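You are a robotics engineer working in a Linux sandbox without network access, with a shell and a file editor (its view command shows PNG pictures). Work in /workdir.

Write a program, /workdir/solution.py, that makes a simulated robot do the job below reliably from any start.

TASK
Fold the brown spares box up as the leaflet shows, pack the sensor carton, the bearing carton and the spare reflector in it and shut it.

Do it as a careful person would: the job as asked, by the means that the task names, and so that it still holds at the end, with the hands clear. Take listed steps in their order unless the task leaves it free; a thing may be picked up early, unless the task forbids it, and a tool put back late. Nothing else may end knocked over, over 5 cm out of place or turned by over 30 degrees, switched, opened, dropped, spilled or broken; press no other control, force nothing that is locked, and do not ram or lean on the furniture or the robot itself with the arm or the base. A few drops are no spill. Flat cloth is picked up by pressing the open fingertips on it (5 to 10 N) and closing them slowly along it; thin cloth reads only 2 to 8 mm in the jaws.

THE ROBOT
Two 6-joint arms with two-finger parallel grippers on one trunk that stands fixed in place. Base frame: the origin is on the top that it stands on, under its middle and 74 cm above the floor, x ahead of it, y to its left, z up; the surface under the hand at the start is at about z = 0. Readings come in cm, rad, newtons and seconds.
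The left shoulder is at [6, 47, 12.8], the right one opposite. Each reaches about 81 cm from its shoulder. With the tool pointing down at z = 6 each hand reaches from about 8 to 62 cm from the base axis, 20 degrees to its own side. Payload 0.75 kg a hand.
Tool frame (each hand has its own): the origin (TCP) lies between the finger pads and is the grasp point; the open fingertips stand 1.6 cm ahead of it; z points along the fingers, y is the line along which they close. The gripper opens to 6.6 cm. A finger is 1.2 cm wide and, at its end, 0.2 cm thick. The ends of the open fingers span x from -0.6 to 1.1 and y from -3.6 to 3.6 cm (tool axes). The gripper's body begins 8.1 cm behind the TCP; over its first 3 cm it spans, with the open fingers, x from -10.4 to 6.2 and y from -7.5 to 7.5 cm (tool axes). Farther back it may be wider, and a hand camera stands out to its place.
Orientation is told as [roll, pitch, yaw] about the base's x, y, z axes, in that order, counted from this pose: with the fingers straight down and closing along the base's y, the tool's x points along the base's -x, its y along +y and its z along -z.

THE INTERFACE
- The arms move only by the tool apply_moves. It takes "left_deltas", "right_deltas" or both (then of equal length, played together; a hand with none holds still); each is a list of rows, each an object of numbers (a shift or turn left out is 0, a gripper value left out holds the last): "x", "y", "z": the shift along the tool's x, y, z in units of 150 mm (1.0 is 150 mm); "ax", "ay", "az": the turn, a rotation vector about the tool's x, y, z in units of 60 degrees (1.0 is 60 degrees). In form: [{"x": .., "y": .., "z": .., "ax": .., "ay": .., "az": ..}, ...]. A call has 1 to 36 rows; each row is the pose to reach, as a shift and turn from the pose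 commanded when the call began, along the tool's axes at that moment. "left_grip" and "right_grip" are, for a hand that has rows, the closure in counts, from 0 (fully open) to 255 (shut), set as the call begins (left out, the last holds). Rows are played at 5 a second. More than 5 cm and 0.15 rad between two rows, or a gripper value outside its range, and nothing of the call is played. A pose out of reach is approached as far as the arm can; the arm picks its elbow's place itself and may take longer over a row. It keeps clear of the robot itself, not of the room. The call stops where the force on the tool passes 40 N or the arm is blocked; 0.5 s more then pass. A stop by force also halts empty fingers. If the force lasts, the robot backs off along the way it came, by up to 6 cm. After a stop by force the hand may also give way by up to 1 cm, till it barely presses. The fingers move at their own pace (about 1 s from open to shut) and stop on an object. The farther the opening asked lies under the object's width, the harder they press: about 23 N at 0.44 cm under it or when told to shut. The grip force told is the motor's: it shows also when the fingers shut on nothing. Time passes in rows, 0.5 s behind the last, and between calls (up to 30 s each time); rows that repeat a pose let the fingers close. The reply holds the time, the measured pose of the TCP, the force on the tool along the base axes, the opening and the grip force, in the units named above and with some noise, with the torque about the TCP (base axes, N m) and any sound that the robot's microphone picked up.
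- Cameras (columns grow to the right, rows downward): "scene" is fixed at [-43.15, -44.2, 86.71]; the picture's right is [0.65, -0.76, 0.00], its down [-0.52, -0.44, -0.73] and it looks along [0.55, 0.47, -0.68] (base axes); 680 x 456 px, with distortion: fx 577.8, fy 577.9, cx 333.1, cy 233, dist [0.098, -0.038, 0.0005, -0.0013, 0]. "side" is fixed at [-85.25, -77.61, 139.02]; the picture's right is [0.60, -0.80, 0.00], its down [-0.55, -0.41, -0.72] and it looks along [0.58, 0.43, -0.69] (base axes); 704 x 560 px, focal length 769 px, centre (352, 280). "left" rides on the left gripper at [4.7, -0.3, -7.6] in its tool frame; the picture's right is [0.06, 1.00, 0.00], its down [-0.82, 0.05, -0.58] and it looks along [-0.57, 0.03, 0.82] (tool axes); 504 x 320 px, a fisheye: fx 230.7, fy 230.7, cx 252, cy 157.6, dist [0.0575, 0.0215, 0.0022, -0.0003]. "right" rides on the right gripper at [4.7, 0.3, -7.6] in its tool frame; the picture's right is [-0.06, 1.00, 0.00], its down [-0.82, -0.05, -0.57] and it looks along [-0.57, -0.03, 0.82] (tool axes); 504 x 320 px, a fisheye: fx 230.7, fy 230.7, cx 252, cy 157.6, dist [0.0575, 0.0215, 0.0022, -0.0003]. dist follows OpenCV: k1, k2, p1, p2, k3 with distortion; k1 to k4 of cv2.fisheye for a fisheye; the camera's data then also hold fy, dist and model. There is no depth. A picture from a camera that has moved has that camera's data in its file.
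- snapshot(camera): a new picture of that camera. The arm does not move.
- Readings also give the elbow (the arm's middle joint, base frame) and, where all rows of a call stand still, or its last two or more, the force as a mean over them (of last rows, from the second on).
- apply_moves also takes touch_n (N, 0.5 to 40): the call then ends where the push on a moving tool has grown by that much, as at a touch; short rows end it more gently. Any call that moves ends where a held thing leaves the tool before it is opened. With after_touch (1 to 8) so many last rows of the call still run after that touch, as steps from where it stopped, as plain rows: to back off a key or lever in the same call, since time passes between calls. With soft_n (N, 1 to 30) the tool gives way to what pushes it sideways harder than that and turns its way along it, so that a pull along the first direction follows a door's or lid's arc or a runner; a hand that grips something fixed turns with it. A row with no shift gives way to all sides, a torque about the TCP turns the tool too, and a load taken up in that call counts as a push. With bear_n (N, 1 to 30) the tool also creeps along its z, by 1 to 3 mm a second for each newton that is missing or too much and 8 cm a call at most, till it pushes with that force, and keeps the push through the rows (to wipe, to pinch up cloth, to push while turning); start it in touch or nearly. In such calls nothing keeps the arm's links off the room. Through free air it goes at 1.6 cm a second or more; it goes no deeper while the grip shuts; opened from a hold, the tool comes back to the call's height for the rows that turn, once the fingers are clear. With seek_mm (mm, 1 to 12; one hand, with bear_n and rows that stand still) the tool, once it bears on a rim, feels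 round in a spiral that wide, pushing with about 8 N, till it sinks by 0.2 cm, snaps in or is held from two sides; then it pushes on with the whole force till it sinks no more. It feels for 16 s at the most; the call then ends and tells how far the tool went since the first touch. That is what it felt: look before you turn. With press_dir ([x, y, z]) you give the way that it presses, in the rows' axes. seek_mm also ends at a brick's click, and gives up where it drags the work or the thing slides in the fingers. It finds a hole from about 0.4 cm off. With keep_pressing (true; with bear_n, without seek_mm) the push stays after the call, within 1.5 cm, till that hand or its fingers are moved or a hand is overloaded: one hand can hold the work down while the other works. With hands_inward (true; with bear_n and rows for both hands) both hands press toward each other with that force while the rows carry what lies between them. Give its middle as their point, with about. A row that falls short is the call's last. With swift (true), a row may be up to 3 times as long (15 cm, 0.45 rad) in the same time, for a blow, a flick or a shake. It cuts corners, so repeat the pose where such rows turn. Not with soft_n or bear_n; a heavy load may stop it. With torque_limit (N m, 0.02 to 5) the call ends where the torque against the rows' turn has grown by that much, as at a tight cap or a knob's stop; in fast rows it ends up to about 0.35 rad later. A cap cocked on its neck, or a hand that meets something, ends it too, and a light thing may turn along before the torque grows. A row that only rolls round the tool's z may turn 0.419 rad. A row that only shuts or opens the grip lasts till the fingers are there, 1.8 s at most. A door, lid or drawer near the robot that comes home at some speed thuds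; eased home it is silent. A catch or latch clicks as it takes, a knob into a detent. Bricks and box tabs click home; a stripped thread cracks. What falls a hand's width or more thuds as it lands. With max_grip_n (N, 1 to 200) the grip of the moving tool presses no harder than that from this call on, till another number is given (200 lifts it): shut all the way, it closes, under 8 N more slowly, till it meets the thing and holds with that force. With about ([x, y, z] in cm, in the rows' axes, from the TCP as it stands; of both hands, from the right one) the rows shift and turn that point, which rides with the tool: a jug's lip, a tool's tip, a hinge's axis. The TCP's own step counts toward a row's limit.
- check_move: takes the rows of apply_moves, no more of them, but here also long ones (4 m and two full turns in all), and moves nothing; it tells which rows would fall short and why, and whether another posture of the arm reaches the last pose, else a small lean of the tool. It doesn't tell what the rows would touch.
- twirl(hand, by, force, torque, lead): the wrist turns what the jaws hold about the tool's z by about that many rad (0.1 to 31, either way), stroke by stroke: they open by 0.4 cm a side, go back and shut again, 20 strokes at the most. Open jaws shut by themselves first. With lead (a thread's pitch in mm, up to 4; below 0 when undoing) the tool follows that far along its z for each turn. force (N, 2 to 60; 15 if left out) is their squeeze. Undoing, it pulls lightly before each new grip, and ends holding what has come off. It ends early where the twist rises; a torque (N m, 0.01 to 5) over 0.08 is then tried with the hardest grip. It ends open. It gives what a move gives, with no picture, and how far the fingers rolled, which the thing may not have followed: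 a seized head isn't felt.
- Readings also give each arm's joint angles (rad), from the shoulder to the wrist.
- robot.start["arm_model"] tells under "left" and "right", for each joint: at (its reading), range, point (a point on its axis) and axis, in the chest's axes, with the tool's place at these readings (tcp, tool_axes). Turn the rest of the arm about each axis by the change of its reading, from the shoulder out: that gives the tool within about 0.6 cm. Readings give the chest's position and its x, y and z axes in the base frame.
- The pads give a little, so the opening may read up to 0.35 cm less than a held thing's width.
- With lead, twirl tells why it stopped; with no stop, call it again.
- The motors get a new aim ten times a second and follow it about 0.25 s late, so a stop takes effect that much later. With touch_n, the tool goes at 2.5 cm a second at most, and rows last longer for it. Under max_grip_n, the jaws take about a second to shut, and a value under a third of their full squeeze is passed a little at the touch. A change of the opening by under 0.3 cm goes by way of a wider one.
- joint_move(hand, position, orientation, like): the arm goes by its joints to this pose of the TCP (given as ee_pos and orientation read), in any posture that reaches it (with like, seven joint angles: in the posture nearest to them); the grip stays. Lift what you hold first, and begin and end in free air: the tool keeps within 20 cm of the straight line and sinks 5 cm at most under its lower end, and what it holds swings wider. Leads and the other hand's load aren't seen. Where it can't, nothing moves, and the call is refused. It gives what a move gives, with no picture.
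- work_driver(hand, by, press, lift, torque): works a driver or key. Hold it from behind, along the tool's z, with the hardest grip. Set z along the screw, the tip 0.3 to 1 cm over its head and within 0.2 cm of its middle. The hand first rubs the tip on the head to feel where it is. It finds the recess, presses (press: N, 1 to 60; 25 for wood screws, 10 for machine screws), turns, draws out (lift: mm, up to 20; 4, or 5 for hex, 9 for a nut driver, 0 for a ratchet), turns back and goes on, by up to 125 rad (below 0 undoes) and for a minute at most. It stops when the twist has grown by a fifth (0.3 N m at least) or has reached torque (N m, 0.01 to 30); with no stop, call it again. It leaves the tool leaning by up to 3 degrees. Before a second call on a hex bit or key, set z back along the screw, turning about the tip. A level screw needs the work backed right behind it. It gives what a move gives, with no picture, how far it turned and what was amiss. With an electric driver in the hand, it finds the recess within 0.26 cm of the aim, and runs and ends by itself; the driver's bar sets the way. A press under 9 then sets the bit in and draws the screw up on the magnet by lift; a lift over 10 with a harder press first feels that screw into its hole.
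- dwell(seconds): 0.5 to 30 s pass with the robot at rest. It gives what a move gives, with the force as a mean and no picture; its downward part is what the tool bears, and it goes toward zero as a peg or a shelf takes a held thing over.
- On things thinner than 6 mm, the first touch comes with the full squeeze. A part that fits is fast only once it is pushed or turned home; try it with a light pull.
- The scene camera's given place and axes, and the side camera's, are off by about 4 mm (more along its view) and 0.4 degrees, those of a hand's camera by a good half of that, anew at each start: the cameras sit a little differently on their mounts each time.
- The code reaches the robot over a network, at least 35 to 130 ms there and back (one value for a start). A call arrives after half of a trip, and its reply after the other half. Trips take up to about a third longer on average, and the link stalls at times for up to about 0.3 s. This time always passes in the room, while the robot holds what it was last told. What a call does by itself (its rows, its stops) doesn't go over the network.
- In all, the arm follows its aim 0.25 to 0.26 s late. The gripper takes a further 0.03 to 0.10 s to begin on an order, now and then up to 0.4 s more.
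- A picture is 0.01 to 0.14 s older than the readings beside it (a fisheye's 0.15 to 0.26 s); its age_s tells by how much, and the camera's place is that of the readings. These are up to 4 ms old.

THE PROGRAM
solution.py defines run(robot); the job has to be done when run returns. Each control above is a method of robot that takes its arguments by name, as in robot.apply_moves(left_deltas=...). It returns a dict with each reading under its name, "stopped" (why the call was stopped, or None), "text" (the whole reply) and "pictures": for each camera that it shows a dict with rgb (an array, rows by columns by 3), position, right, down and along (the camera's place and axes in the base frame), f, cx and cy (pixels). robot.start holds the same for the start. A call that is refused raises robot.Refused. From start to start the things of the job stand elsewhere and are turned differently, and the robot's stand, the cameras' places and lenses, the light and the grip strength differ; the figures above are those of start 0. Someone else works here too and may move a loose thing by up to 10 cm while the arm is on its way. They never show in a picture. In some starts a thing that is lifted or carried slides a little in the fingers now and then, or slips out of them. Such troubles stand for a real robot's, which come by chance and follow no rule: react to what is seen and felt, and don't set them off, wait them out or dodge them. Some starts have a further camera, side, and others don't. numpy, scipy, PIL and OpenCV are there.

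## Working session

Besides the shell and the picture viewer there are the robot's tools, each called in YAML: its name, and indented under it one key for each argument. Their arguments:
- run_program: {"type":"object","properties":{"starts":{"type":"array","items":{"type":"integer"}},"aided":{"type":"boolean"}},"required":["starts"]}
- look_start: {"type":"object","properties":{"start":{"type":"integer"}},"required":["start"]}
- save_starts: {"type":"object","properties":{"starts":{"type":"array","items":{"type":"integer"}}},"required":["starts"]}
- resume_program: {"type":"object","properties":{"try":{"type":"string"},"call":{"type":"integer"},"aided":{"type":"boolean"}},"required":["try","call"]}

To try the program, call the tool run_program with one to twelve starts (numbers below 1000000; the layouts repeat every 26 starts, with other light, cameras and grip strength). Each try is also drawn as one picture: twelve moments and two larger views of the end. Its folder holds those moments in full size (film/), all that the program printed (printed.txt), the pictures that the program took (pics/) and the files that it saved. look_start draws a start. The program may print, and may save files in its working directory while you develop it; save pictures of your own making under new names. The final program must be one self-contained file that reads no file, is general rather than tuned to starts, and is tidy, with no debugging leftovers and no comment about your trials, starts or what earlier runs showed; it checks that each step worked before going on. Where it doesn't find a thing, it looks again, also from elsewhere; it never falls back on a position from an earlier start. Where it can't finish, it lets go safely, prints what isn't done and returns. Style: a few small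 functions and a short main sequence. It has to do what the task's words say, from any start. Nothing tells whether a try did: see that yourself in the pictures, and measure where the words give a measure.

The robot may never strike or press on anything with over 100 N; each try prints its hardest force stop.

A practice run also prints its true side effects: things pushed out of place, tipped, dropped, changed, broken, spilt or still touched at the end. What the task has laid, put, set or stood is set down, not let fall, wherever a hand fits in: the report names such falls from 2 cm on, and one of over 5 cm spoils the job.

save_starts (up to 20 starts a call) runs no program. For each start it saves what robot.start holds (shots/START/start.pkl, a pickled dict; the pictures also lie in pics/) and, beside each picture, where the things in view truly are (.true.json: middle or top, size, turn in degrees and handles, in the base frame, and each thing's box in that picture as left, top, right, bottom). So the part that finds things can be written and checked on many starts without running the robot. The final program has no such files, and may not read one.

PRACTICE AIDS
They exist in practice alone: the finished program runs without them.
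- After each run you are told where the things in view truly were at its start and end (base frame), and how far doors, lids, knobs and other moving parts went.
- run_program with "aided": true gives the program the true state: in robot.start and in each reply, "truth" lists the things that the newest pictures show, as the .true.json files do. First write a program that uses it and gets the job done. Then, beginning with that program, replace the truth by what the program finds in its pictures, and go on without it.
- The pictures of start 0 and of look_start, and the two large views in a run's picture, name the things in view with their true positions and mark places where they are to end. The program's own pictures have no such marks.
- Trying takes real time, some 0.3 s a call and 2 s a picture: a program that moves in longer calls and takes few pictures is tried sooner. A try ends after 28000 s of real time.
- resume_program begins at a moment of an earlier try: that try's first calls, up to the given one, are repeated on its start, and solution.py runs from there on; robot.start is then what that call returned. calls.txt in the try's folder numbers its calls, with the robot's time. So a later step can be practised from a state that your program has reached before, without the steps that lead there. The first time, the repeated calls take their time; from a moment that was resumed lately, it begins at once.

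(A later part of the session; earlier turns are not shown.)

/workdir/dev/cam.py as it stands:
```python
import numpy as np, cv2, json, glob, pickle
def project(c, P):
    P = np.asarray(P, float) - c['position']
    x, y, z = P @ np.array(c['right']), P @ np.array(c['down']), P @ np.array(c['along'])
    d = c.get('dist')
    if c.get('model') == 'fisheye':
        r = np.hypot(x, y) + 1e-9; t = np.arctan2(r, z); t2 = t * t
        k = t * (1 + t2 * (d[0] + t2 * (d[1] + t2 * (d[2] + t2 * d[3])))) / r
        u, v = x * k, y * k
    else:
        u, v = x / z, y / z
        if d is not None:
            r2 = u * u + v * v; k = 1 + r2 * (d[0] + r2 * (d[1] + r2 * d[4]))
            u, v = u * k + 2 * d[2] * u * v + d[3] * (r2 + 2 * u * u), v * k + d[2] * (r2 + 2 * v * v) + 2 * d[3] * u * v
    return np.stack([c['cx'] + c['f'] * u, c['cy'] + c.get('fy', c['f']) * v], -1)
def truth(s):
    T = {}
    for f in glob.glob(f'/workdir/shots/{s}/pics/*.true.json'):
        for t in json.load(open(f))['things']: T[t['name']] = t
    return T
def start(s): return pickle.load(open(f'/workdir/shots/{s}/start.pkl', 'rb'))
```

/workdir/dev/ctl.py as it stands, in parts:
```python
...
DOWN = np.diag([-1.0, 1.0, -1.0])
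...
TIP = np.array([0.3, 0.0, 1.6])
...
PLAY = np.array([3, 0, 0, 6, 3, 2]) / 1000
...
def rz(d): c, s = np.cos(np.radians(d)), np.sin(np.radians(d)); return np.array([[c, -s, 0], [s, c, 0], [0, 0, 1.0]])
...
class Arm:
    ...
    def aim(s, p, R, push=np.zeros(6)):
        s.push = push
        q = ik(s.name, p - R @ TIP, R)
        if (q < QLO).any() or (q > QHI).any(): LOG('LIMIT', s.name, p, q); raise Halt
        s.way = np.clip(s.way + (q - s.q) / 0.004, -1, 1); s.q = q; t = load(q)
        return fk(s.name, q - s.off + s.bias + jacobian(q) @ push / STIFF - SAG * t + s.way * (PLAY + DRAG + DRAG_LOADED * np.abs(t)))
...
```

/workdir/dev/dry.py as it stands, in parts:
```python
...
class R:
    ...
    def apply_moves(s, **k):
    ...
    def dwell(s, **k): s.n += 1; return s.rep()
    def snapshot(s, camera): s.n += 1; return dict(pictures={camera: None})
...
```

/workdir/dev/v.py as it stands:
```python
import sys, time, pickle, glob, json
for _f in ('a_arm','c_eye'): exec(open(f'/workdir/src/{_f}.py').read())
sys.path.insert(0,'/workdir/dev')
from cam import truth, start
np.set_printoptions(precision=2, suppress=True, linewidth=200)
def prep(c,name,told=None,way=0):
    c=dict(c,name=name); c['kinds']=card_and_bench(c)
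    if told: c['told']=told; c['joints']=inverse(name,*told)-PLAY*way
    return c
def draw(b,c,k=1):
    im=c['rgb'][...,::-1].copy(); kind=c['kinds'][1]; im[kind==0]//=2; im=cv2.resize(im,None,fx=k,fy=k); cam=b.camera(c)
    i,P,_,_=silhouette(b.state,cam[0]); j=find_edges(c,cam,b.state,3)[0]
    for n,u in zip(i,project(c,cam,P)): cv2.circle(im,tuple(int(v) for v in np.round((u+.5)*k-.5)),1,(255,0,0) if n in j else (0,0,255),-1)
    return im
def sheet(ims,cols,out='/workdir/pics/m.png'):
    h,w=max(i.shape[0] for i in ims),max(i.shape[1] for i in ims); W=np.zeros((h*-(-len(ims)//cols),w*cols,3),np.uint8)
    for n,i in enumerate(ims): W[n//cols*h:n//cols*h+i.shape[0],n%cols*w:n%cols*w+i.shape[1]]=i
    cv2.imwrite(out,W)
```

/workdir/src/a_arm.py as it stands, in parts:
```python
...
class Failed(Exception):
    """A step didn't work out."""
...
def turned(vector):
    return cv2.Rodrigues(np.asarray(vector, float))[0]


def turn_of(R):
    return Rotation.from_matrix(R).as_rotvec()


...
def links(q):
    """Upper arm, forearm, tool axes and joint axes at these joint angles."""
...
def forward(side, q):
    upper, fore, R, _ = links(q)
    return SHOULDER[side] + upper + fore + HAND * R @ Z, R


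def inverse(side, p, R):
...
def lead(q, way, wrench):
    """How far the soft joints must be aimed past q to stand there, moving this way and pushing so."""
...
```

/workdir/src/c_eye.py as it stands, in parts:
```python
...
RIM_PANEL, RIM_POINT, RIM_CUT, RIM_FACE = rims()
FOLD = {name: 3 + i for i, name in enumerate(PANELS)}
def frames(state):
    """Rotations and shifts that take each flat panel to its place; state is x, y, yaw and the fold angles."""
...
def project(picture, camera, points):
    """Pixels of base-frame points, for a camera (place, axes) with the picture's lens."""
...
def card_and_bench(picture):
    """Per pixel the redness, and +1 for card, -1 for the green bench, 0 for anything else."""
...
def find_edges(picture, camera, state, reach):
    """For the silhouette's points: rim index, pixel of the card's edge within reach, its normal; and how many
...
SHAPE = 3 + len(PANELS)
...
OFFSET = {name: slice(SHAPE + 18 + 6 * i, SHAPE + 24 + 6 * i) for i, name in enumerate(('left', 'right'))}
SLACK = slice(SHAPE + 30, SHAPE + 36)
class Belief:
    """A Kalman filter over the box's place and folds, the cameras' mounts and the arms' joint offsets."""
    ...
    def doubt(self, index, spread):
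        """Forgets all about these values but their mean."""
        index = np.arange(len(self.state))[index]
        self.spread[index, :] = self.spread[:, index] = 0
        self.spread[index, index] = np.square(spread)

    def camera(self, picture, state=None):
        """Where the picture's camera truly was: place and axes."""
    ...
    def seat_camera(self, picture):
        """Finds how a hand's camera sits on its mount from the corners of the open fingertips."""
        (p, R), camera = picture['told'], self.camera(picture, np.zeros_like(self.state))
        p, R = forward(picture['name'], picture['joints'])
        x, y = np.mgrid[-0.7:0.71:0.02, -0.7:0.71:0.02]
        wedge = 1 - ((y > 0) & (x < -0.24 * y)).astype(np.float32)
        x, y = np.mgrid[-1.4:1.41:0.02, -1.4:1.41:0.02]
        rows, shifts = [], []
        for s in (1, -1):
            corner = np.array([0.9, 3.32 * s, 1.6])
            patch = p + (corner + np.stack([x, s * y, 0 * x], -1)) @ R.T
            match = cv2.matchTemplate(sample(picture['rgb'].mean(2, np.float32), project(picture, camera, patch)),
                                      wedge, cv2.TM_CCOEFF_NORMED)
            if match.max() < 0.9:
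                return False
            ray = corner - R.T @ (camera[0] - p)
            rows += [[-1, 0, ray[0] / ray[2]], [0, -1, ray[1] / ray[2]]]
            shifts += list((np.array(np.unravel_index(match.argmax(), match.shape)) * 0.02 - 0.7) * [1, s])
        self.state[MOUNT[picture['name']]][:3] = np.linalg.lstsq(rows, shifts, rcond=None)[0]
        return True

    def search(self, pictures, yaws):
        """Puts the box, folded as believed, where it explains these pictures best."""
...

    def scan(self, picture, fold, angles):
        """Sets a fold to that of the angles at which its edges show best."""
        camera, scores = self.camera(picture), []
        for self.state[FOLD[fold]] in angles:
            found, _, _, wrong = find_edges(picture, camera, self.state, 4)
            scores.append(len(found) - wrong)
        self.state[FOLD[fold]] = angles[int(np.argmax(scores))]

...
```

View /workdir/pics/m.png

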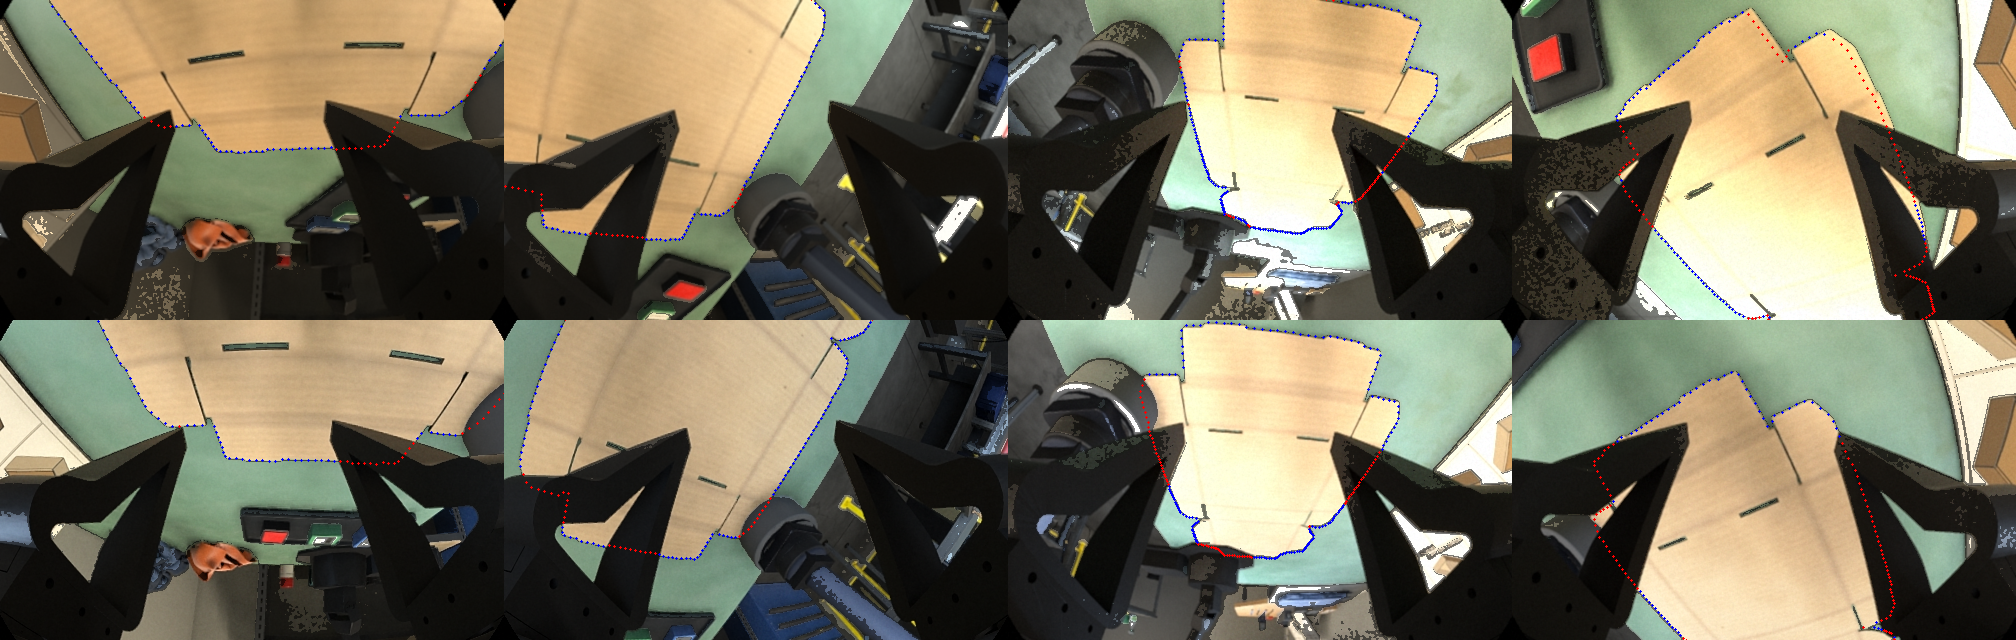

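```bash
cd /workdir && for r in 029 044 045 046; do echo == $r; grep -E "seat|G[0-9]+ |!!" runs/${r}_start0/log.txt | cut -c1-150 | head -24; done; echo; grep -h "left the tool" runs/*/log.txt | cut -c1-260 | sort | uniq -c | head -5; ./lg2 runs/052_start0 | cut -c1-170
```

```text
== 029
17 S- G9 5.83/1 F21 5.74/18 F16 5.71/18 | rest box [16.0, -17.3, 0.2] 6 t0 S-=5
22 S- G9 5.74/6 F16 4.44/46 F8 4.41/47 | rest box [17.0, -17.3, 0.2] 6 t0 S-=23
27 S- G14 4.09/25 F17 3.89/71 F16 3.86/72 | rest box [16.9, -17.2, 0.2] 7 t0 S-=39
33 S- G20 0.20/86 F18 0.26/130 F17 0.23/132 | rest box [15.9, -17.0, 0.2] 8 t0 S-=78
44 S+ G9 5.57/1 F11 5.51/18 F12 5.48/18 | rest box [15.6, -17.3, 0.2] 8 t0 S+=5 S-=78
49 S+ G9 5.16/6 F10 4.47/48 F17 4.47/48 | rest box [15.2, -17.3, 0.2] 7 t0 S+=23 S-=78
54 S+ G14 3.97/26 F13 3.86/72 F18 3.86/72 | rest box [15.1, -17.4, 0.2] 7 t0 S+=38 S-=78
60 S+ G20 0.20/86 F12 0.23/131 F18 0.23/132 | rest box [14.6, -17.6, 0.2] 8 t0 S+=79 S-=78
== 044
170 W+ G9 4.67/1 F9 4.58/18 F12 4.58/18 | rest box [16.3, -4.3, 4.9] 1 t35 S+=89 S-=89 BE+=88 BE-=88 WT=79 BW=35 W+=5
175 W+ G9 4.29/6 F10 3.71/49 F12 3.68/50 | rest box [16.5, -4.2, 4.8] 0 t34 S+=89 S-=89 BE+=88 BE-=88 BW=34 W+=25
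180 W+ G14 3.25/28 F12 3.13/74 F16 3.10/74 | rest box [16.2, -4.3, 4.7] 1 t34 S+=89 S-=89 BE+=88 BE-=88 BW=34 W+=41
186 W+ G20 0.23/84 F10 0.23/122 F16 0.23/124 | rest box [15.4, -4.3, 4.6] 0 t33 S+=89 S-=89 BE+=88 BE-=88 BW=33 W+=73
198 W- G9 5.05/1 F19 2.35/0 F4 0.00/0 | rest box [13.0, -4.3, 4.4] -2 t32 S+=89 S-=89 BE+=87 BE-=87 WT=79 BW=32 W+=72
204 W- G9 0.00/0 F18 0.00/0 F19 0.00/0 | rest box [13.6, -4.2, 4.4] -2 t31 S+=89 S-=89 BE+=87 BE-=87 WT=79 BW=31 W+=72
210 W- G9 0.00/0 F21 0.00/0 F13 0.00/0 | rest box [13.4, -3.9, 4.4] 0 t32 S+=89 S-=89 BE+=87 BE-=87 WT=79 BW=32 W+=72
216 W- G9 0.00/0 F25 0.00/0 F12 0.00/0 | rest box [13.5, -3.6, 4.4] 1 t31 S+=89 S-=89 BE+=87 BE-=87 BW=31 W+=72
222 W- G9 0.00/-0 F19 0.00/0 F15 0.00/0 | rest box [13.6, -3.7, 4.4] 1 t31 S+=89 S-=89 BE+=87 BE-=86 BW=31 W+=72
228 W- G9 0.00/-0 F18 0.00/-0 F16 0.00/-0 | rest box [13.7, -3.6, 4.5] 1 t32 S+=89 S-=89 BE+=86 BE-=86 BW=32 W+=72
  !! ["right hand out of reach, approached as far as the arm can: row 18 (row 18: the arm would meet the robot's body; short by 1.4 cm and 0.0 rad)"]
== 045
seat z -0.01 t 2.5 [ -7.24 -22.27   0.24] [-13.13 -22.25  -0.01]
201 W- G9 5.02/2 F17 A0.07 g9.2 4.96/18 F21 g7.5 4.96/18 | rest 5.1 box [18.2, 0.6, 4.5] 3 t32 S+=
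206 W- G9 4.96/6 F18 A0.06 g7.7 3.62/50 F9 g8.9 3.62/50 | rest 24.6 box [18.9, 0.6, 4.5] 3 t32 S+=
211 W- G14 3.28/26 F17 A0.12 g13.3 3.16/73 F17 g12.4 3.16/73 | rest 39.0 box [19.3, 0.7, 4.6] 3 t33 S+=
217 W- G20 0.20/86 F20 A0.22 g19.8 0.29/122 F17 g21.6 0.23/124 | rest 72.7 box [19.5, 0.7, 4.6] 3 t33 S+=
seat z -0.02 t 2.8 [ -0.27 -27.6    0.24] [ -0.27 -33.46  -0.04]
228 FL G9 4.67/1 F21 A0.05 g8.5 4.58/16 F19 g8.6 4.58/16 | rest 3.9 box [19.2, 0.1, 4.7] 3 t34 S+=
233 FL G9 4.61/6 F31 A0.06 g7.7 2.73/22 F1 g0.0 2.58/22 | rest 21.8 box [19.3, 0.4, 4.7] 3 t34 S+=
238 FL G14 3.39/24 F28 A0.10 g13.3 3.10/72 F15 g12.2 3.02/73 | rest 39.4 box [18.8, 0.8, 4.8] 4 t35 S+=
  !! ['stopped in row 8 (right hand): the force on the tool passed its limit at 44 N (the readings are from after the stop); the commanded pose is now
== 046
  !! ['stopped in row 3 (right hand): the force on the tool passed its limit at 40 N (the readings are from after the stop); the commanded pose is now

      2   !! ['stopped in row 3 (right hand): the held thing left the tool; the commanded pose is now the measured one']
[  4.25 -22.02   0.19]
246 4.26 r [  4.13 -22.01   0.2 ] e [-0.21 -0.   -0.07] F [ 1  2 20] box [19.3, -1.4, 4.8] 2 t35 BW=34 W+=110 W-=73 FL=76
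252 2.26 r [  4.07 -22.07   0.22] e [-0.25 -0.06 -0.03] F [ 5  6 17] box [19.3, -1.4, 4.8] 2 t35 BW=34 W+=143 W-=73 FL=76
258 rest r [  7.76 -21.82   7.58] e [0.21 0.18 0.39] F [ 0  0 -2] box [19.3, -1.5, 4.8] 2 t34 BW=35 W+=84 W-=73 FL=76
[ -4.26 -22.15   0.24]
261 4.29 r [ -4.3  -22.08   0.26] e [ 0.03 -0.1  -0.05] F [-2  0 16] box [19.2, -1.5, 4.8] 2 t35 BW=35 W+=84 W-=112 FL=76
267 2.12 r [ -4.48 -21.97   0.38] e [-0.09  0.02  0.04] F [-6  0 20] box [19.2, -1.5, 4.8] 2 t35 BW=35 W+=84 W-=148 FL=76
273 rest r [ -7.4  -22.02   7.42] e [ 0.15 -0.02  0.18] F [-1  0 -1] box [19.3, -1.6, 4.8] 2 t34 BW=34 W+=84 W-=84 FL=76
277 upright r [-0.09 -5.17 24.4 ] e [ 0.11 -0.17  0.4 ] F [1 3 2] box [20.2, -5.0, 0.2] 0 t0 BW=36 LID=-1 W+=84 W-=84 FL=76
281 low r [-0.12 -8.92 13.31] e [-0.12 -0.07  0.36] F [-1  1  1] box [20.2, -5.0, 0.2] 0 t0 BW=86 LID=6 W+=84 W-=84 FL=76
282 140 r [ 0.14 -2.5  10.94] e [ 0.14 -0.16  0.47] F [ 0 -4  1] box [20.2, -5.0, 0.2] 0 t0 BE+=90 BE-=90 BW=90 LID=45 W+=84 W-=84 FL=76
284 164 r [ 0.08 -0.58  7.95] e [0.08 0.01 0.31] F [-1 -1  2] box [20.2, -4.7, 0.2] 0 t0 BE-=90 BW=90 LID=68 W+=87 W-=87 FL=76
285 push l [-0.11  8.68  6.92] e [-0.11  0.18 -0.28] F [-1  3  0] box [20.2, -4.7, 0.2] 0 t0 BE-=90 BW=90 LID=69 W+=87 W-=87 FL=80
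286 push l [-0.1   7.95  6.87] e [-0.1   0.35 -0.33] F [-1  3 -1] box [20.1, -4.7, 0.2] 0 t0 BE-=90 BW=90 LID=69 W+=87 W-=87 FL=89
287 push l [-0.24  7.21  6.81] e [-0.24  0.41 -0.39] F [0 4 0] box [20.1, -4.7, 0.2] 0 t0 BE-=90 BW=90 LID=69 W+=87 W-=87 FL=101
288 170 r [ 0.09 -0.33  7.3 ] e [0.09 0.03 0.46] F [-1  0  4] box [20.2, -4.7, 0.2] 0 t0 BE-=90 BW=90 LID=75 W+=87 W-=87 FL=100
289 174 r [ 0.03 -0.4   6.5 ] e [ 0.03 -0.15  0.22] F [1 0 4] box [20.1, -4.8, 0.2] 0 t0 BE-=90 BW=89 LID=82 W+=87 W-=87 FL=94
290 off l [-0.48 10.25  7.73] e [-0.48  0.25 -0.27] F [ 0 -3 -1] box [20.1, -4.8, 0.2] 0 t0 BW=88 LID=83 W+=87 W-=87 FL=93
291 178 r [ 0.03 -0.35  5.92] e [ 0.03 -0.18  0.19] F [0 0 4] box [20.1, -4.8, 0.2] 0 t0 BW=88 LID=87 W+=87 W-=87 FL=91
292 181 r [ 0.04 -0.31  5.56] e [ 0.04 -0.17  0.25] F [1 0 4] box [20.1, -4.8, 0.2] 0 t0 BE-=90 BW=88 LID=90 W+=88 W-=88 FL=90
293 press r [-0.04 -0.39  4.99] e [-0.04 -0.24 -0.26] F [ 1  0 10] box [20.1, -5.0, 0.2] 0 t0 S+=90 S-=90 BE-=90 BW=89 LID=94 W+=88 W-=88 FL=86
294 held r [-0.05 -0.44  4.98] e [-0.05 -0.29 -0.27] F [1 2 9] box [20.1, -5.0, 0.2] 0 t0 S+=90 S-=90 BE-=90 BW=88 LID=94 W+=88 W-=88 FL=86
297 free r [ 0.05 -0.06 12.7 ] e [ 0.05 -0.06  0.7 ] F [ 0  1 -2] box [19.9, -5.3, 0.2] 0 t0 S+=90 S-=90 BE+=90 BW=88 LID=94 W+=88 W-=88 FL=86
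298 free r [ 0.06  0.07 12.94] e [0.06 0.07 0.94] F [2 1 0] box [19.9, -5.3, 0.2] 0 t0 S+=90 S-=90 BE+=90 BW=88 LID=94 W+=88 W-=88 FL=86
299 free r [ 0.08  0.17 13.3 ] e [0.08 0.17 1.3 ] F [0 0 0] box [19.9, -5.3, 0.2] 0 t0 S+=90 S-=90 BE+=90 BW=88 LID=94 W+=88 W-=88 FL=86
```

```bash
cd /workdir && for r in 040 041 042 043; do echo == $r; cat runs/${r}_start0/log.txt | sed -E 's/BE[+-]=8[6789] ?//g; s/box \[[^]]*\] //' | cut -c1-150 | head -12; done
```

```text
== 040
117 open 2.29 l [-0.25  8.4   9.09] e [-0.24 -0.07  0.24] F [ 1 -2  0] 0 t0 S+=79 S-=79 FE+=88 FE-=88 FW=85 WT=6 IW=5
118 130 2.32 l [-0.04  5.15  8.2 ] e [-0.03 -0.38  0.17] F [-1  4  4] 0 t0 S+=79 S-=79 FE+=108 FE-=108 FW=93 WT=24 IW=13
119 154 2.26 l [-0.07  4.23  6.95] e [-0.06 -0.3   0.24] F [0 5 9] 0 t0 S+=78 S-=78 FE+=112 FE-=112 FW=94 WT=47 IW=10
120 158 2.15 l [-0.05  6.15  5.77] e [-0.05 -0.3   0.01] F [ 1  1 13] 0 t0 S+=78 S-=78 FE+=109 FE-=108 FW=94 WT=52 IW=10
121 168 2.12 l [-0.05  6.11  5.53] e [-0.05 -0.25  0.04] F [-1  1 18] 0 t0 S+=80 S-=80 FE+=112 FE-=112 FW=93 WT=60 IW=10
122 180 2.12 l [0.01 6.09 5.41] e [ 0.01 -0.23  0.27] F [ 0  3 24] 0 t0 S+=82 S-=82 FE+=114 FE-=114 FW=93 WT=66 IW=9
124 alone 2.09 l [-0.01  6.08  5.19] e [-0.01 -0.23  0.04] F [ 1  1 23] 0 t0 S+=85 S-=85 FE+=116 FE-=116 FW=92 WT=76 IW=7
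126 up 2.23 l [-0.08  6.15  4.87] e [-0.09 -0.21 -0.23] F [ 0  0 20] 0 t0 S+=92 S-=92 FE-=114 FW=88 WT=92 IW=5
127 ease 2.26 l [-0.13  4.03  4.94] e [-0.12 -0.14 -0.01] F [ 0 -3 15] 0 t0 S+=92 S-=92 FE-=114 FW=88 WT=92 IW=5
128 wide 4.58 l [-0.33  4.72  4.77] e [-0.33  0.57 -0.14] F [ 1 -2  8] 0 t0 S+=86 S-=86 FE-=84 FW=52 WT=98 IW=6
129 205 4.18 l [-0.3   4.71  4.64] e [-0.3   0.35  1.09] F [-2  6 25] 0 t0 S+=90 S-=90 FE-=91 FW=55 WT=108 IW=2
130 230 3.07 l [-0.25  5.85  1.16] e [-0.25  0.5  -1.21] F [ 0 -5  1] 0 t0 S+=79 S-=79 FE-=87 FW=28 WT=57 IW=1
== 041
127 ease 2.29 l [-0.13  4.37  5.31] e [-0.13  0.01 -0.7 ] F [ 2 -3  1] 0 t0 S+=87 S-=87 FE+=101 FE-=101 FW=82 WT=87 IW=6
128 wide 5.22 l [-0.43  4.43  5.64] e [-0.43  0.09 -0.37] F [ 0 -5  4] 0 t0 S+=86 S-=86 FE+=90 FE-=90 FW=74 WT=86 IW=8
129 190 4.9 l [-0.27  4.33  4.66] e [-0.26  0.1   0.27] F [-1  3 13] 0 t0 S+=90 S-=90 FE+=91 FE-=91 FW=75 WT=89 IW=21
130 210 4.03 l [-0.25  4.31  3.72] e [-0.25 -0.25  0.38] F [-1 -3 14] 0 t0 S+=92 S-=92 FE+=95 FE-=95 FW=81 WT=72 IW=50
131 230 2.93 l [-0.2   5.79  2.08] e [-0.19  0.32 -0.32] F [0 0 2] 0 t0 S+=89 S-=89 FE+=89 FE-=89 FW=87 WT=76 IW=70
132 250 2.03 l [-0.13  6.68  1.28] e [-0.13  0.26 -0.55] F [ 0 -5  3] 0 t0 S+=89 S-=89 FE+=90 FE-=90 FW=89 WT=87 IW=76
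133 shut 1.68 l [0.04 7.06 1.44] e [ 0.04  0.15 -0.16] F [ 0 -4  1] 0 t1 S+=89 S-=89 FE+=90 FE-=90 FW=89 WT=80 IW=86 BW=1
134 shut 1.28 l [0.07 7.38 1.5 ] e [ 0.08  0.27 -0.1 ] F [ 0 -1  1] 0 t1 S+=88 S-=88 FE+=90 FE-=90 FW=89 WT=72 IW=101 BW=1
135 rest 1.97 l [0.1  7.   1.74] e [0.1  0.18 0.01] F [ 1 -3 -1] 0 t0 S+=88 S-=88 FE+=90 FE-=90 FW=88 WT=72 IW=91
== 042
135 shut 0.84 g23.4 l [-0.19  7.07  1.5 ] e [ 0.11  0.34 -0.1 ] F [ 1 -2 -1] 0 t1 S+=88 S-=88 FE-=90 FW=90 WT=73 IW=107 BW=-1
[]
136 shut 0.84 g23.1 l [-0.18  7.1   1.48] e [ 0.12  0.37 -0.12] F [ 1 -1 -1] 0 t1 S+=88 S-=88 FE-=90 FW=90 WT=73 IW=107 BW=-1
[]
137 shut 0.84 g22.8 l [-0.18  7.12  1.47] e [ 0.12  0.39 -0.12] F [ 1 -1 -1] 0 t1 S+=88 S-=88 FE-=90 FW=90 WT=73 IW=107 BW=-1
[]
138 shut 0.84 g23.4 l [-0.19  7.13  1.45] e [ 0.11  0.4  -0.14] F [0 0 0] 0 t1 S+=88 S-=88 FE-=90 FW=90 WT=73 IW=107 BW=-1
[]
139 down 0.84 g22.2 l [-0.28  7.69  1.24] e [-0.28  0.11 -0.27] F [-1 -6 11] -1 t2 S+=88 S-=88 FE-=90 FW=90 WT=74 IW=106 BW=-1
[]
140 rest 2.03 g0.0 l [0.   7.45 1.45] e [ 0.01  0.47 -0.28] F [ 0  0 -2] -1 t0 S+=88 S-=88 FE-=90 FW=90 WT=75 IW=104
[]
== 043
['stopped', 'text', 'time_s', 'left_ee_pos', 'left_orientation', 'left_force', 'left_mean force', 'left_torque', 'left_opening', 'left_grasp_force', '
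ing: 0.0
right_grasp_force: 18.1
right_joint angles: [0.977, -0.552, 0.0, 2.281, 0.08, 1.243, -0.579]
right_elbow: [0.09, -55.79, 41.5]
left joints allow a turn about the tool's z of: [4.363, -1.571]
chest position: [0.01, -0.01, 12.81]
chest axes: [[1.0, 0.0, 0.0], [0.0, 1.0, 0.0], [0.0, 0.0, 1.0]]
144 3 l [-0.02  7.87  4.94] e [-0.02  0.27 -0.16] F [-1  4  8] -1 t0 S+=89 S-=89 FW=90 WT=80 IW=99
  !! ['heard: click, click']
145 8 l [-0.02  7.83  4.94] e [-0.02  0.23 -0.16] F [-1  2 16] -1 t0 S+=89 S-=89 FW=90 WT=80 IW=99
146 14 l [-0.05  7.8   4.94] e [-0.05  0.2  -0.16] F [ 0  1 27] -1 t0 S+=89 S-=89 FW=91 WT=80 IW=99
```

```bash
cd /workdir/src && cat > b_hand.py <<'E'
def pose(tip, R=np.eye(3), finger=0.0, push=(0, 0, 0)):
    """A pose of the fingertips' middle, turned by R from straight down, with the wrench it exerts.

    The point that stands at tip and pushes lies finger cm along the tool's y."""
    R = R @ DOWN
    return np.array(tip, float) - finger * R @ Y, R, np.r_[push, np.cross(finger * R @ Y, push) / 100]


def between(a, b, share):
    return a[0] + share * (b[0] - a[0]), a[1] @ turned(share * turn_of(a[1].T @ b[1])), a[2] + share * (b[2] - a[2])


class Hand:
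    """One arm. Poses are true ones: its joint offsets, sag and friction are made up for."""

    def __init__(self, job, side):
        self.job, self.side, self.way, self.wrench = job, side, np.zeros(6), np.zeros(6)
        self.read(job.robot.start)
        self.aim, self.q = (self.told[0] + 0.55 * Z, self.told[1]), self.joints()

    def read(self, reply):
        R = Rotation.from_euler('xyz', reply[self.side + '_orientation']).as_matrix() @ DOWN
        self.told = np.array(reply[self.side + '_ee_pos'], float), R
        self.gap, self.squeeze = reply[self.side + '_opening'], reply[self.side + '_grasp_force']

    def joints(self):
        return inverse(self.side, *self.told) - PLAY * self.way

    def offset(self):
        return self.job.belief.state[OFFSET[self.side]]

    def tip(self, finger=0):
        """Where the middle of the fingertips is, or (+1, -1) one of them."""
        p, R = forward(self.side, self.joints() + self.offset())
        return p + R @ (TIP + finger * self.gap / 2 * Y)

    def goal(self):
        p, R = forward(self.side, self.q + self.offset())
        return p + R @ TIP, R, self.wrench

    def solve(self, goal):
        return inverse(self.side, goal[0] - goal[1] @ TIP, goal[1]) - self.offset()

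    def reaches(self, goal, margin=0.0):
        q = self.solve(goal)
        return ((LOWEST + margin < q) & (q < HIGHEST - margin)).all()

    def rows(self, goals):
        """The rows of one call that lead through these poses."""
        (p0, R0), rows = self.aim, []
        for goal in goals:
            q = self.solve(goal)
            self.way, self.q, self.wrench = np.clip(self.way + (q - self.q) / 0.004, -1, 1), q, goal[2]
            p, R = forward(self.side, q + lead(q, self.way, self.wrench))
            shift, turn = p - self.aim[0], turn_of(self.aim[1].T @ R)
            share = 1 / max(1, np.linalg.norm(shift) / 4.8, np.linalg.norm(turn) / 0.145)
            self.aim = p, R = self.aim[0] + share * shift, self.aim[1] @ turned(share * turn)
            row = np.r_[R0.T @ (p - p0) / 15, turn_of(R0.T @ R) / np.radians(60)]
            rows.append(dict(zip(('x', 'y', 'z', 'ax', 'ay', 'az'), row.tolist())))
        return rows

    def halted(self):
        """A stop has set the motors' aim to where the arm is."""
        self.aim, self.q, self.wrench = self.told, self.joints(), np.zeros(6)

    def settle(self):
        """In free air, the readings tell what the motors aim at."""
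        self.q = self.joints()
        self.aim = forward(self.side, self.q + lead(self.q, self.way, np.zeros(6)))

    def go(self, *goals, **how):
        """Moves through the poses; a long roll takes the way round that the wrist allows."""
        goals = list(goals or [self.goal()])
        q = self.solve(goals[0])
        if abs(q[5] - self.q[5]) > 2:
            goals.insert(0, ((self.goal()[0] + goals[0][0]) / 2, links((q + self.q) / 2)[2], self.wrench))
        return self.job.move({self: goals}, **how)

    def grip(self, gap, squeeze=200, rows=4):
        """Opens or shuts the jaws where they are."""
        self.go(*[self.goal()] * rows, gap=gap, squeeze=squeeze)

    def back_off(self, distance, **how):
        tip, R, _ = self.goal()
        self.go((tip - distance * R @ Z, R, np.zeros(6)), **how)

    def over(self, goal, height, **how):
        """Travels at this height at least to above the pose, and down to it."""
        ends = [(np.r_[tip[:2], max(tip[2], height)], R, np.zeros(6)) for tip, R, _ in (self.goal(), goal)]
        if self.goal()[0][2] < height - 1:
            self.go(ends[0])
        self.go(ends[1], goal, **how)

    def park(self):
        if np.linalg.norm(self.goal()[0] - PARK[self.side][0]) > 4:
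            self.over(PARK[self.side], 20)
            self.settle()


PARK = {'left': pose([32, 45, 22]), 'right': pose([27, -40, 24], rz(20))}


E
cat > d_job.py <<'E'
class Job:
    """The robot, its two hands and what is known of the box."""

    def __init__(self, robot):
        self.robot, self.belief, self.clicks = robot, Belief(), 0
        self.left, self.right = Hand(self, 'left'), Hand(self, 'right')

    def take(self, reply):
        self.left.read(reply)
        self.right.read(reply)
        self.clicks += sum(line.count('click') for line in reply['text'].split('\n') if line.startswith('heard'))
        return reply

    def wait(self, seconds):
        self.take(self.robot.dwell(seconds=seconds))

    def move(self, goals, step=2.5, turn=0.1, gap=None, squeeze=200):
        """Leads the hands through their poses in step. Tells whether all that they held stayed in the jaws."""
        paths = {hand: [hand.goal()] for hand in goals}
        for ends in zip(*goals.values()):
            legs = [(path, path[-1], end) for path, end in zip(paths.values(), ends)]
            n = max(int(np.linalg.norm(change) / most) + 1 for _, a, b in legs
                    for change, most in ((b[0] - a[0], step), (turn_of(a[1].T @ b[1]), turn), (b[2] - a[2], 3)))
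            for path, a, b in legs:
                path += [between(a, b, (k + 1) / n) for k in range(n)]
        if not all(hand.reaches(goal) for hand in goals for goal in goals[hand]):
            raise Failed('a pose is out of reach')
        grips = {} if gap is None else {hand.side + '_grip': round(255 * (1 - gap / OPEN)) for hand in goals}
        done, kept = 1, True
        while done < len(path):
            rows = {hand.side + '_deltas': hand.rows(paths[hand][done:done + 36]) for hand in goals}
            reply = self.take(self.robot.apply_moves(**rows, **grips, **({'max_grip_n': squeeze} if grips else {})))
            done += 36
            if reply['stopped'] or 'short by' in reply['text']:
                for hand in goals:
                    hand.halted()
                if 'left the tool' not in reply['text']:
                    raise Failed(reply['stopped'] or 'a move fell short')
                row = re.search(r'stopped in row (\d+)', reply['text'])
                done, kept = done - 36 + int(row[1]) if row else done, False
        return kept

    def angle(self, fold):
        return self.belief.state[FOLD[fold]]

    def expect(self, angles):
        for fold, angle in angles.items():
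            self.belief.state[FOLD[fold]] = angle

    def place(self):
        return self.belief.state[:3].copy()

    def at(self, tip, R=np.eye(3), finger=0.0, push=(0, 0, 0), place=None):
        """A pose given in the frame of the box, where it is or at another place (x, y, yaw)."""
        x, y, yaw = self.place() if place is None else place
        return pose(rz(yaw) @ tip + [x, y, 0], rz(yaw) @ R, finger, rz(yaw) @ push)

    def in_box(self, point):
        x, y, yaw = self.place()
        return rz(-yaw) @ (point - np.array([x, y, 0]))

    def picture(self, hand=None):
        """A new picture of a hand's camera, or of the scene camera."""
        name = hand.side if hand else 'scene'
        picture = dict(self.robot.snapshot(camera=name)['pictures'][name], name=name)
        if hand:
            picture.update(told=hand.told, joints=hand.joints())
        return dict(picture, kinds=card_and_bench(picture))

    def view(self, hand, goal, height=0):
        """A picture from this pose, with the jaws open and the arm at rest."""
        hand.over(goal, height, gap=OPEN)
        self.wait(0.5)
        hand.settle()
        return self.picture(hand)

    def look(self, hand, tip, R, unsure=None):
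        """Finds the box anew from a pose in its frame; unsure gives the angles that some folds may have."""
        for rise in (0, 0, 6, 12):
            before = self.place()
            pictures = [self.view(hand, self.at(tip + rise * Z, R), tip[2]), self.picture()]
            if self.belief.track(pictures, unsure or {}) and (np.abs(self.place() - before) < [3, 3, 12]).all():
                return
        raise Failed('the box was not recognised')


E
python3 - <<'E'
s=open('c_eye.py').read()
a=s.index('    def scan(self')
s=s[:a]+'''    def scan(self, pictures, fold, angles):
        """Sets a fold to that of the angles at which its edges show best; the believed one wins a tie."""
        believed, scores = self.state[FOLD[fold]], []
        for self.state[FOLD[fold]] in angles:
            edges = [find_edges(picture, self.camera(picture), self.state, 3) for picture in pictures]
            scores.append(sum(len(found) - wrong for found, _, _, wrong in edges))
        self.state[FOLD[fold]] = angles[np.argmax(scores - np.abs(np.array(angles) - believed) / 20)]

    def fit(self, pictures, reaches=(16, 8, 4, 3)):
        """Takes the pictures' edges in. Gives how many agree, and their share of those that can be judged."""
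        self.state[SLACK] = 0
        self.doubt(SLACK, [0.003, 0.003, 0.003, 0.005, 0.004, 0.006])
        free = np.flatnonzero(np.diag(self.spread) > 0)
        prior, known = self.state[free], np.linalg.inv(self.spread[np.ix_(free, free)])
        nudges = np.diag(np.sqrt(np.diag(self.spread)) / 1000)[free]

        def misses(state):
            R, t = frames(state)
            points = np.einsum('nij,nj->ni', R[RIM_PANEL], RIM_POINT) + t[RIM_PANEL]
            return np.concatenate([((project(picture, self.camera(picture, state), points[i]) - edge) * normal).sum(1)
                                   for picture, (i, edge, normal, _) in zip(pictures, edges)])

        for reach in reaches:
            edges = [find_edges(picture, self.camera(picture), self.state, reach) for picture in pictures]
            miss, step = misses(self.state), np.zeros(len(free))
            slope = np.array([(misses(self.state + nudge) - miss) / nudge.sum() for nudge in nudges]).T
            for scale in np.geomspace(reach, max(reach / 6, 1.2), 8):
                weight = 0.3 / scale / (1 + ((miss + slope @ step) / scale) ** 2) ** 2
                total = known + slope.T * weight @ slope
                step = np.linalg.solve(total, known @ (prior - self.state[free]) - slope.T * weight @ miss)
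            self.state[free] += step
        self.spread[np.ix_(free, free)] = np.linalg.inv(total)
        agree = (np.abs(miss + slope @ step) < 2).sum()
        return agree, agree / max(agree + sum(edge[3] for edge in edges), 1)

    def track(self, pictures, unsure):
        """Follows the box in new pictures, and searches for it if it has gone. Tells whether it was found."""
        state, spread = self.state, self.spread
        for lost in (False, True):
            self.state = state.copy()
            if lost:
                self.search(pictures, state[2] + np.arange(-60, 61, 5))
            for scanned in (False, True):
                self.spread = spread.copy()
                self.state[SHAPE:] = state[SHAPE:]
                self.doubt(slice(0, SHAPE), np.r_[1.5, 1.5, 6, np.where(self.state[3:SHAPE] > 3, 4, 0)])
                self.doubt([FOLD[fold] for fold in unsure], 4 if scanned else 20)
                agree, share = self.fit(pictures, (6, 4, 3) if scanned else (16, 8, 4))
                for fold in () if scanned else unsure:
                    self.state[FOLD[fold]] = state[FOLD[fold]]
                    self.scan(pictures, fold, unsure[fold])
            if agree > 30 and share > 0.75:
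                return True
        self.state, self.spread = state, spread
        return False


'''
s=s.replace('''        (p, R), camera = picture['told'], self.camera(picture, np.zeros_like(self.state))
''','''        camera = self.camera(picture, np.zeros_like(self.state))
''')
open('c_eye.py','w').write(s)
E
cd ../dev && cat > t3.py <<'E'
from v import *
ims=[]
for s in (0,3,8,16,19,24,6,2):
    c=prep(start(s)['pictures']['scene'],'scene'); b=Belief(); t=truth(s)['bearing carton']['centre']
    u=project(c,b.camera(c),np.array(t)); im=cv2.getRectSubPix(c['rgb'],(160,120),tuple(map(float,u))); ims.append(cv2.resize(im[...,::-1],None,fx=3,fy=3))
    r,g,bl=cv2.split(cv2.GaussianBlur(im.astype(np.float32),(0,0),.8)); L=r+g+bl+30
    print(s,[np.percentile(f,[50,97,99,99.7]).round(2) for f in ((r-np.maximum(g,bl))/L,(g-np.maximum(r,bl))/L,(g-r)/L,(bl-r)/L,(bl-g)/L)])
sheet(ims,4)
E
python3 t3.py
```

```text
0 [array([-0.06,  0.05,  0.38,  0.5 ]), array([0.02, 0.08, 0.09, 0.14]), array([0.05, 0.08, 0.09, 0.15]), array([-0.02,  0.1 ,  0.11,  0.18]), array([-0.06,  0.06,  0.06,  0.1 ])]
3 [array([-0.07,  0.23,  0.44,  0.53]), array([0.06, 0.08, 0.08, 0.09]), array([0.07, 0.08, 0.08, 0.11]), array([0.  , 0.03, 0.09, 0.13]), array([-0.07,  0.01,  0.05,  0.07])]
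8 [array([-0.02,  0.32,  0.42,  0.43]), array([-0.  ,  0.05,  0.09,  0.12]), array([0.01, 0.05, 0.09, 0.12]), array([-0.03,  0.04,  0.11,  0.13]), array([-0.03,  0.02,  0.07,  0.08])]
16 [array([0.02, 0.38, 0.58, 0.6 ]), array([-0.03,  0.05,  0.12,  0.14]), array([-0.02,  0.06,  0.12,  0.14]), array([-0.05,  0.1 ,  0.14,  0.16]), array([-0.04,  0.06,  0.09,  0.1 ])]
19 [array([-0.04,  0.17,  0.32,  0.48]), array([0.03, 0.07, 0.07, 0.09]), array([0.04, 0.08, 0.08, 0.11]), array([0.  , 0.03, 0.1 , 0.16]), array([-0.06,  0.01,  0.05,  0.09])]
24 [array([-0.05,  0.14,  0.5 ,  0.54]), array([0.  , 0.06, 0.09, 0.14]), array([0.03, 0.07, 0.11, 0.15]), array([0.01, 0.09, 0.15, 0.18]), array([-0.03,  0.05,  0.09,  0.1 ])]
6 [array([-0.04,  0.43,  0.54,  0.56]), array([-0.01,  0.09,  0.12,  0.13]), array([0.02, 0.12, 0.17, 0.18]), array([0.02, 0.19, 0.23, 0.24]), array([-0.  ,  0.12,  0.14,  0.15])]
2 [array([-0.04,  0.34,  0.44,  0.47]), array([-0.01,  0.05,  0.1 ,  0.13]), array([0.01, 0.06, 0.12, 0.14]), array([0.  , 0.12, 0.16, 0.17]), array([-0.  ,  0.07,  0.1 ,  0.11])]
```

View /workdir/pics/m.png

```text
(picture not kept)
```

```bash
cd /workdir && wc -l src/*.py && ls runs | tail -2
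```

```text
   91 src/a_arm.py
  102 src/b_hand.py
  264 src/c_eye.py
   86 src/d_job.py
  543 total
051_start0
052_start0
```

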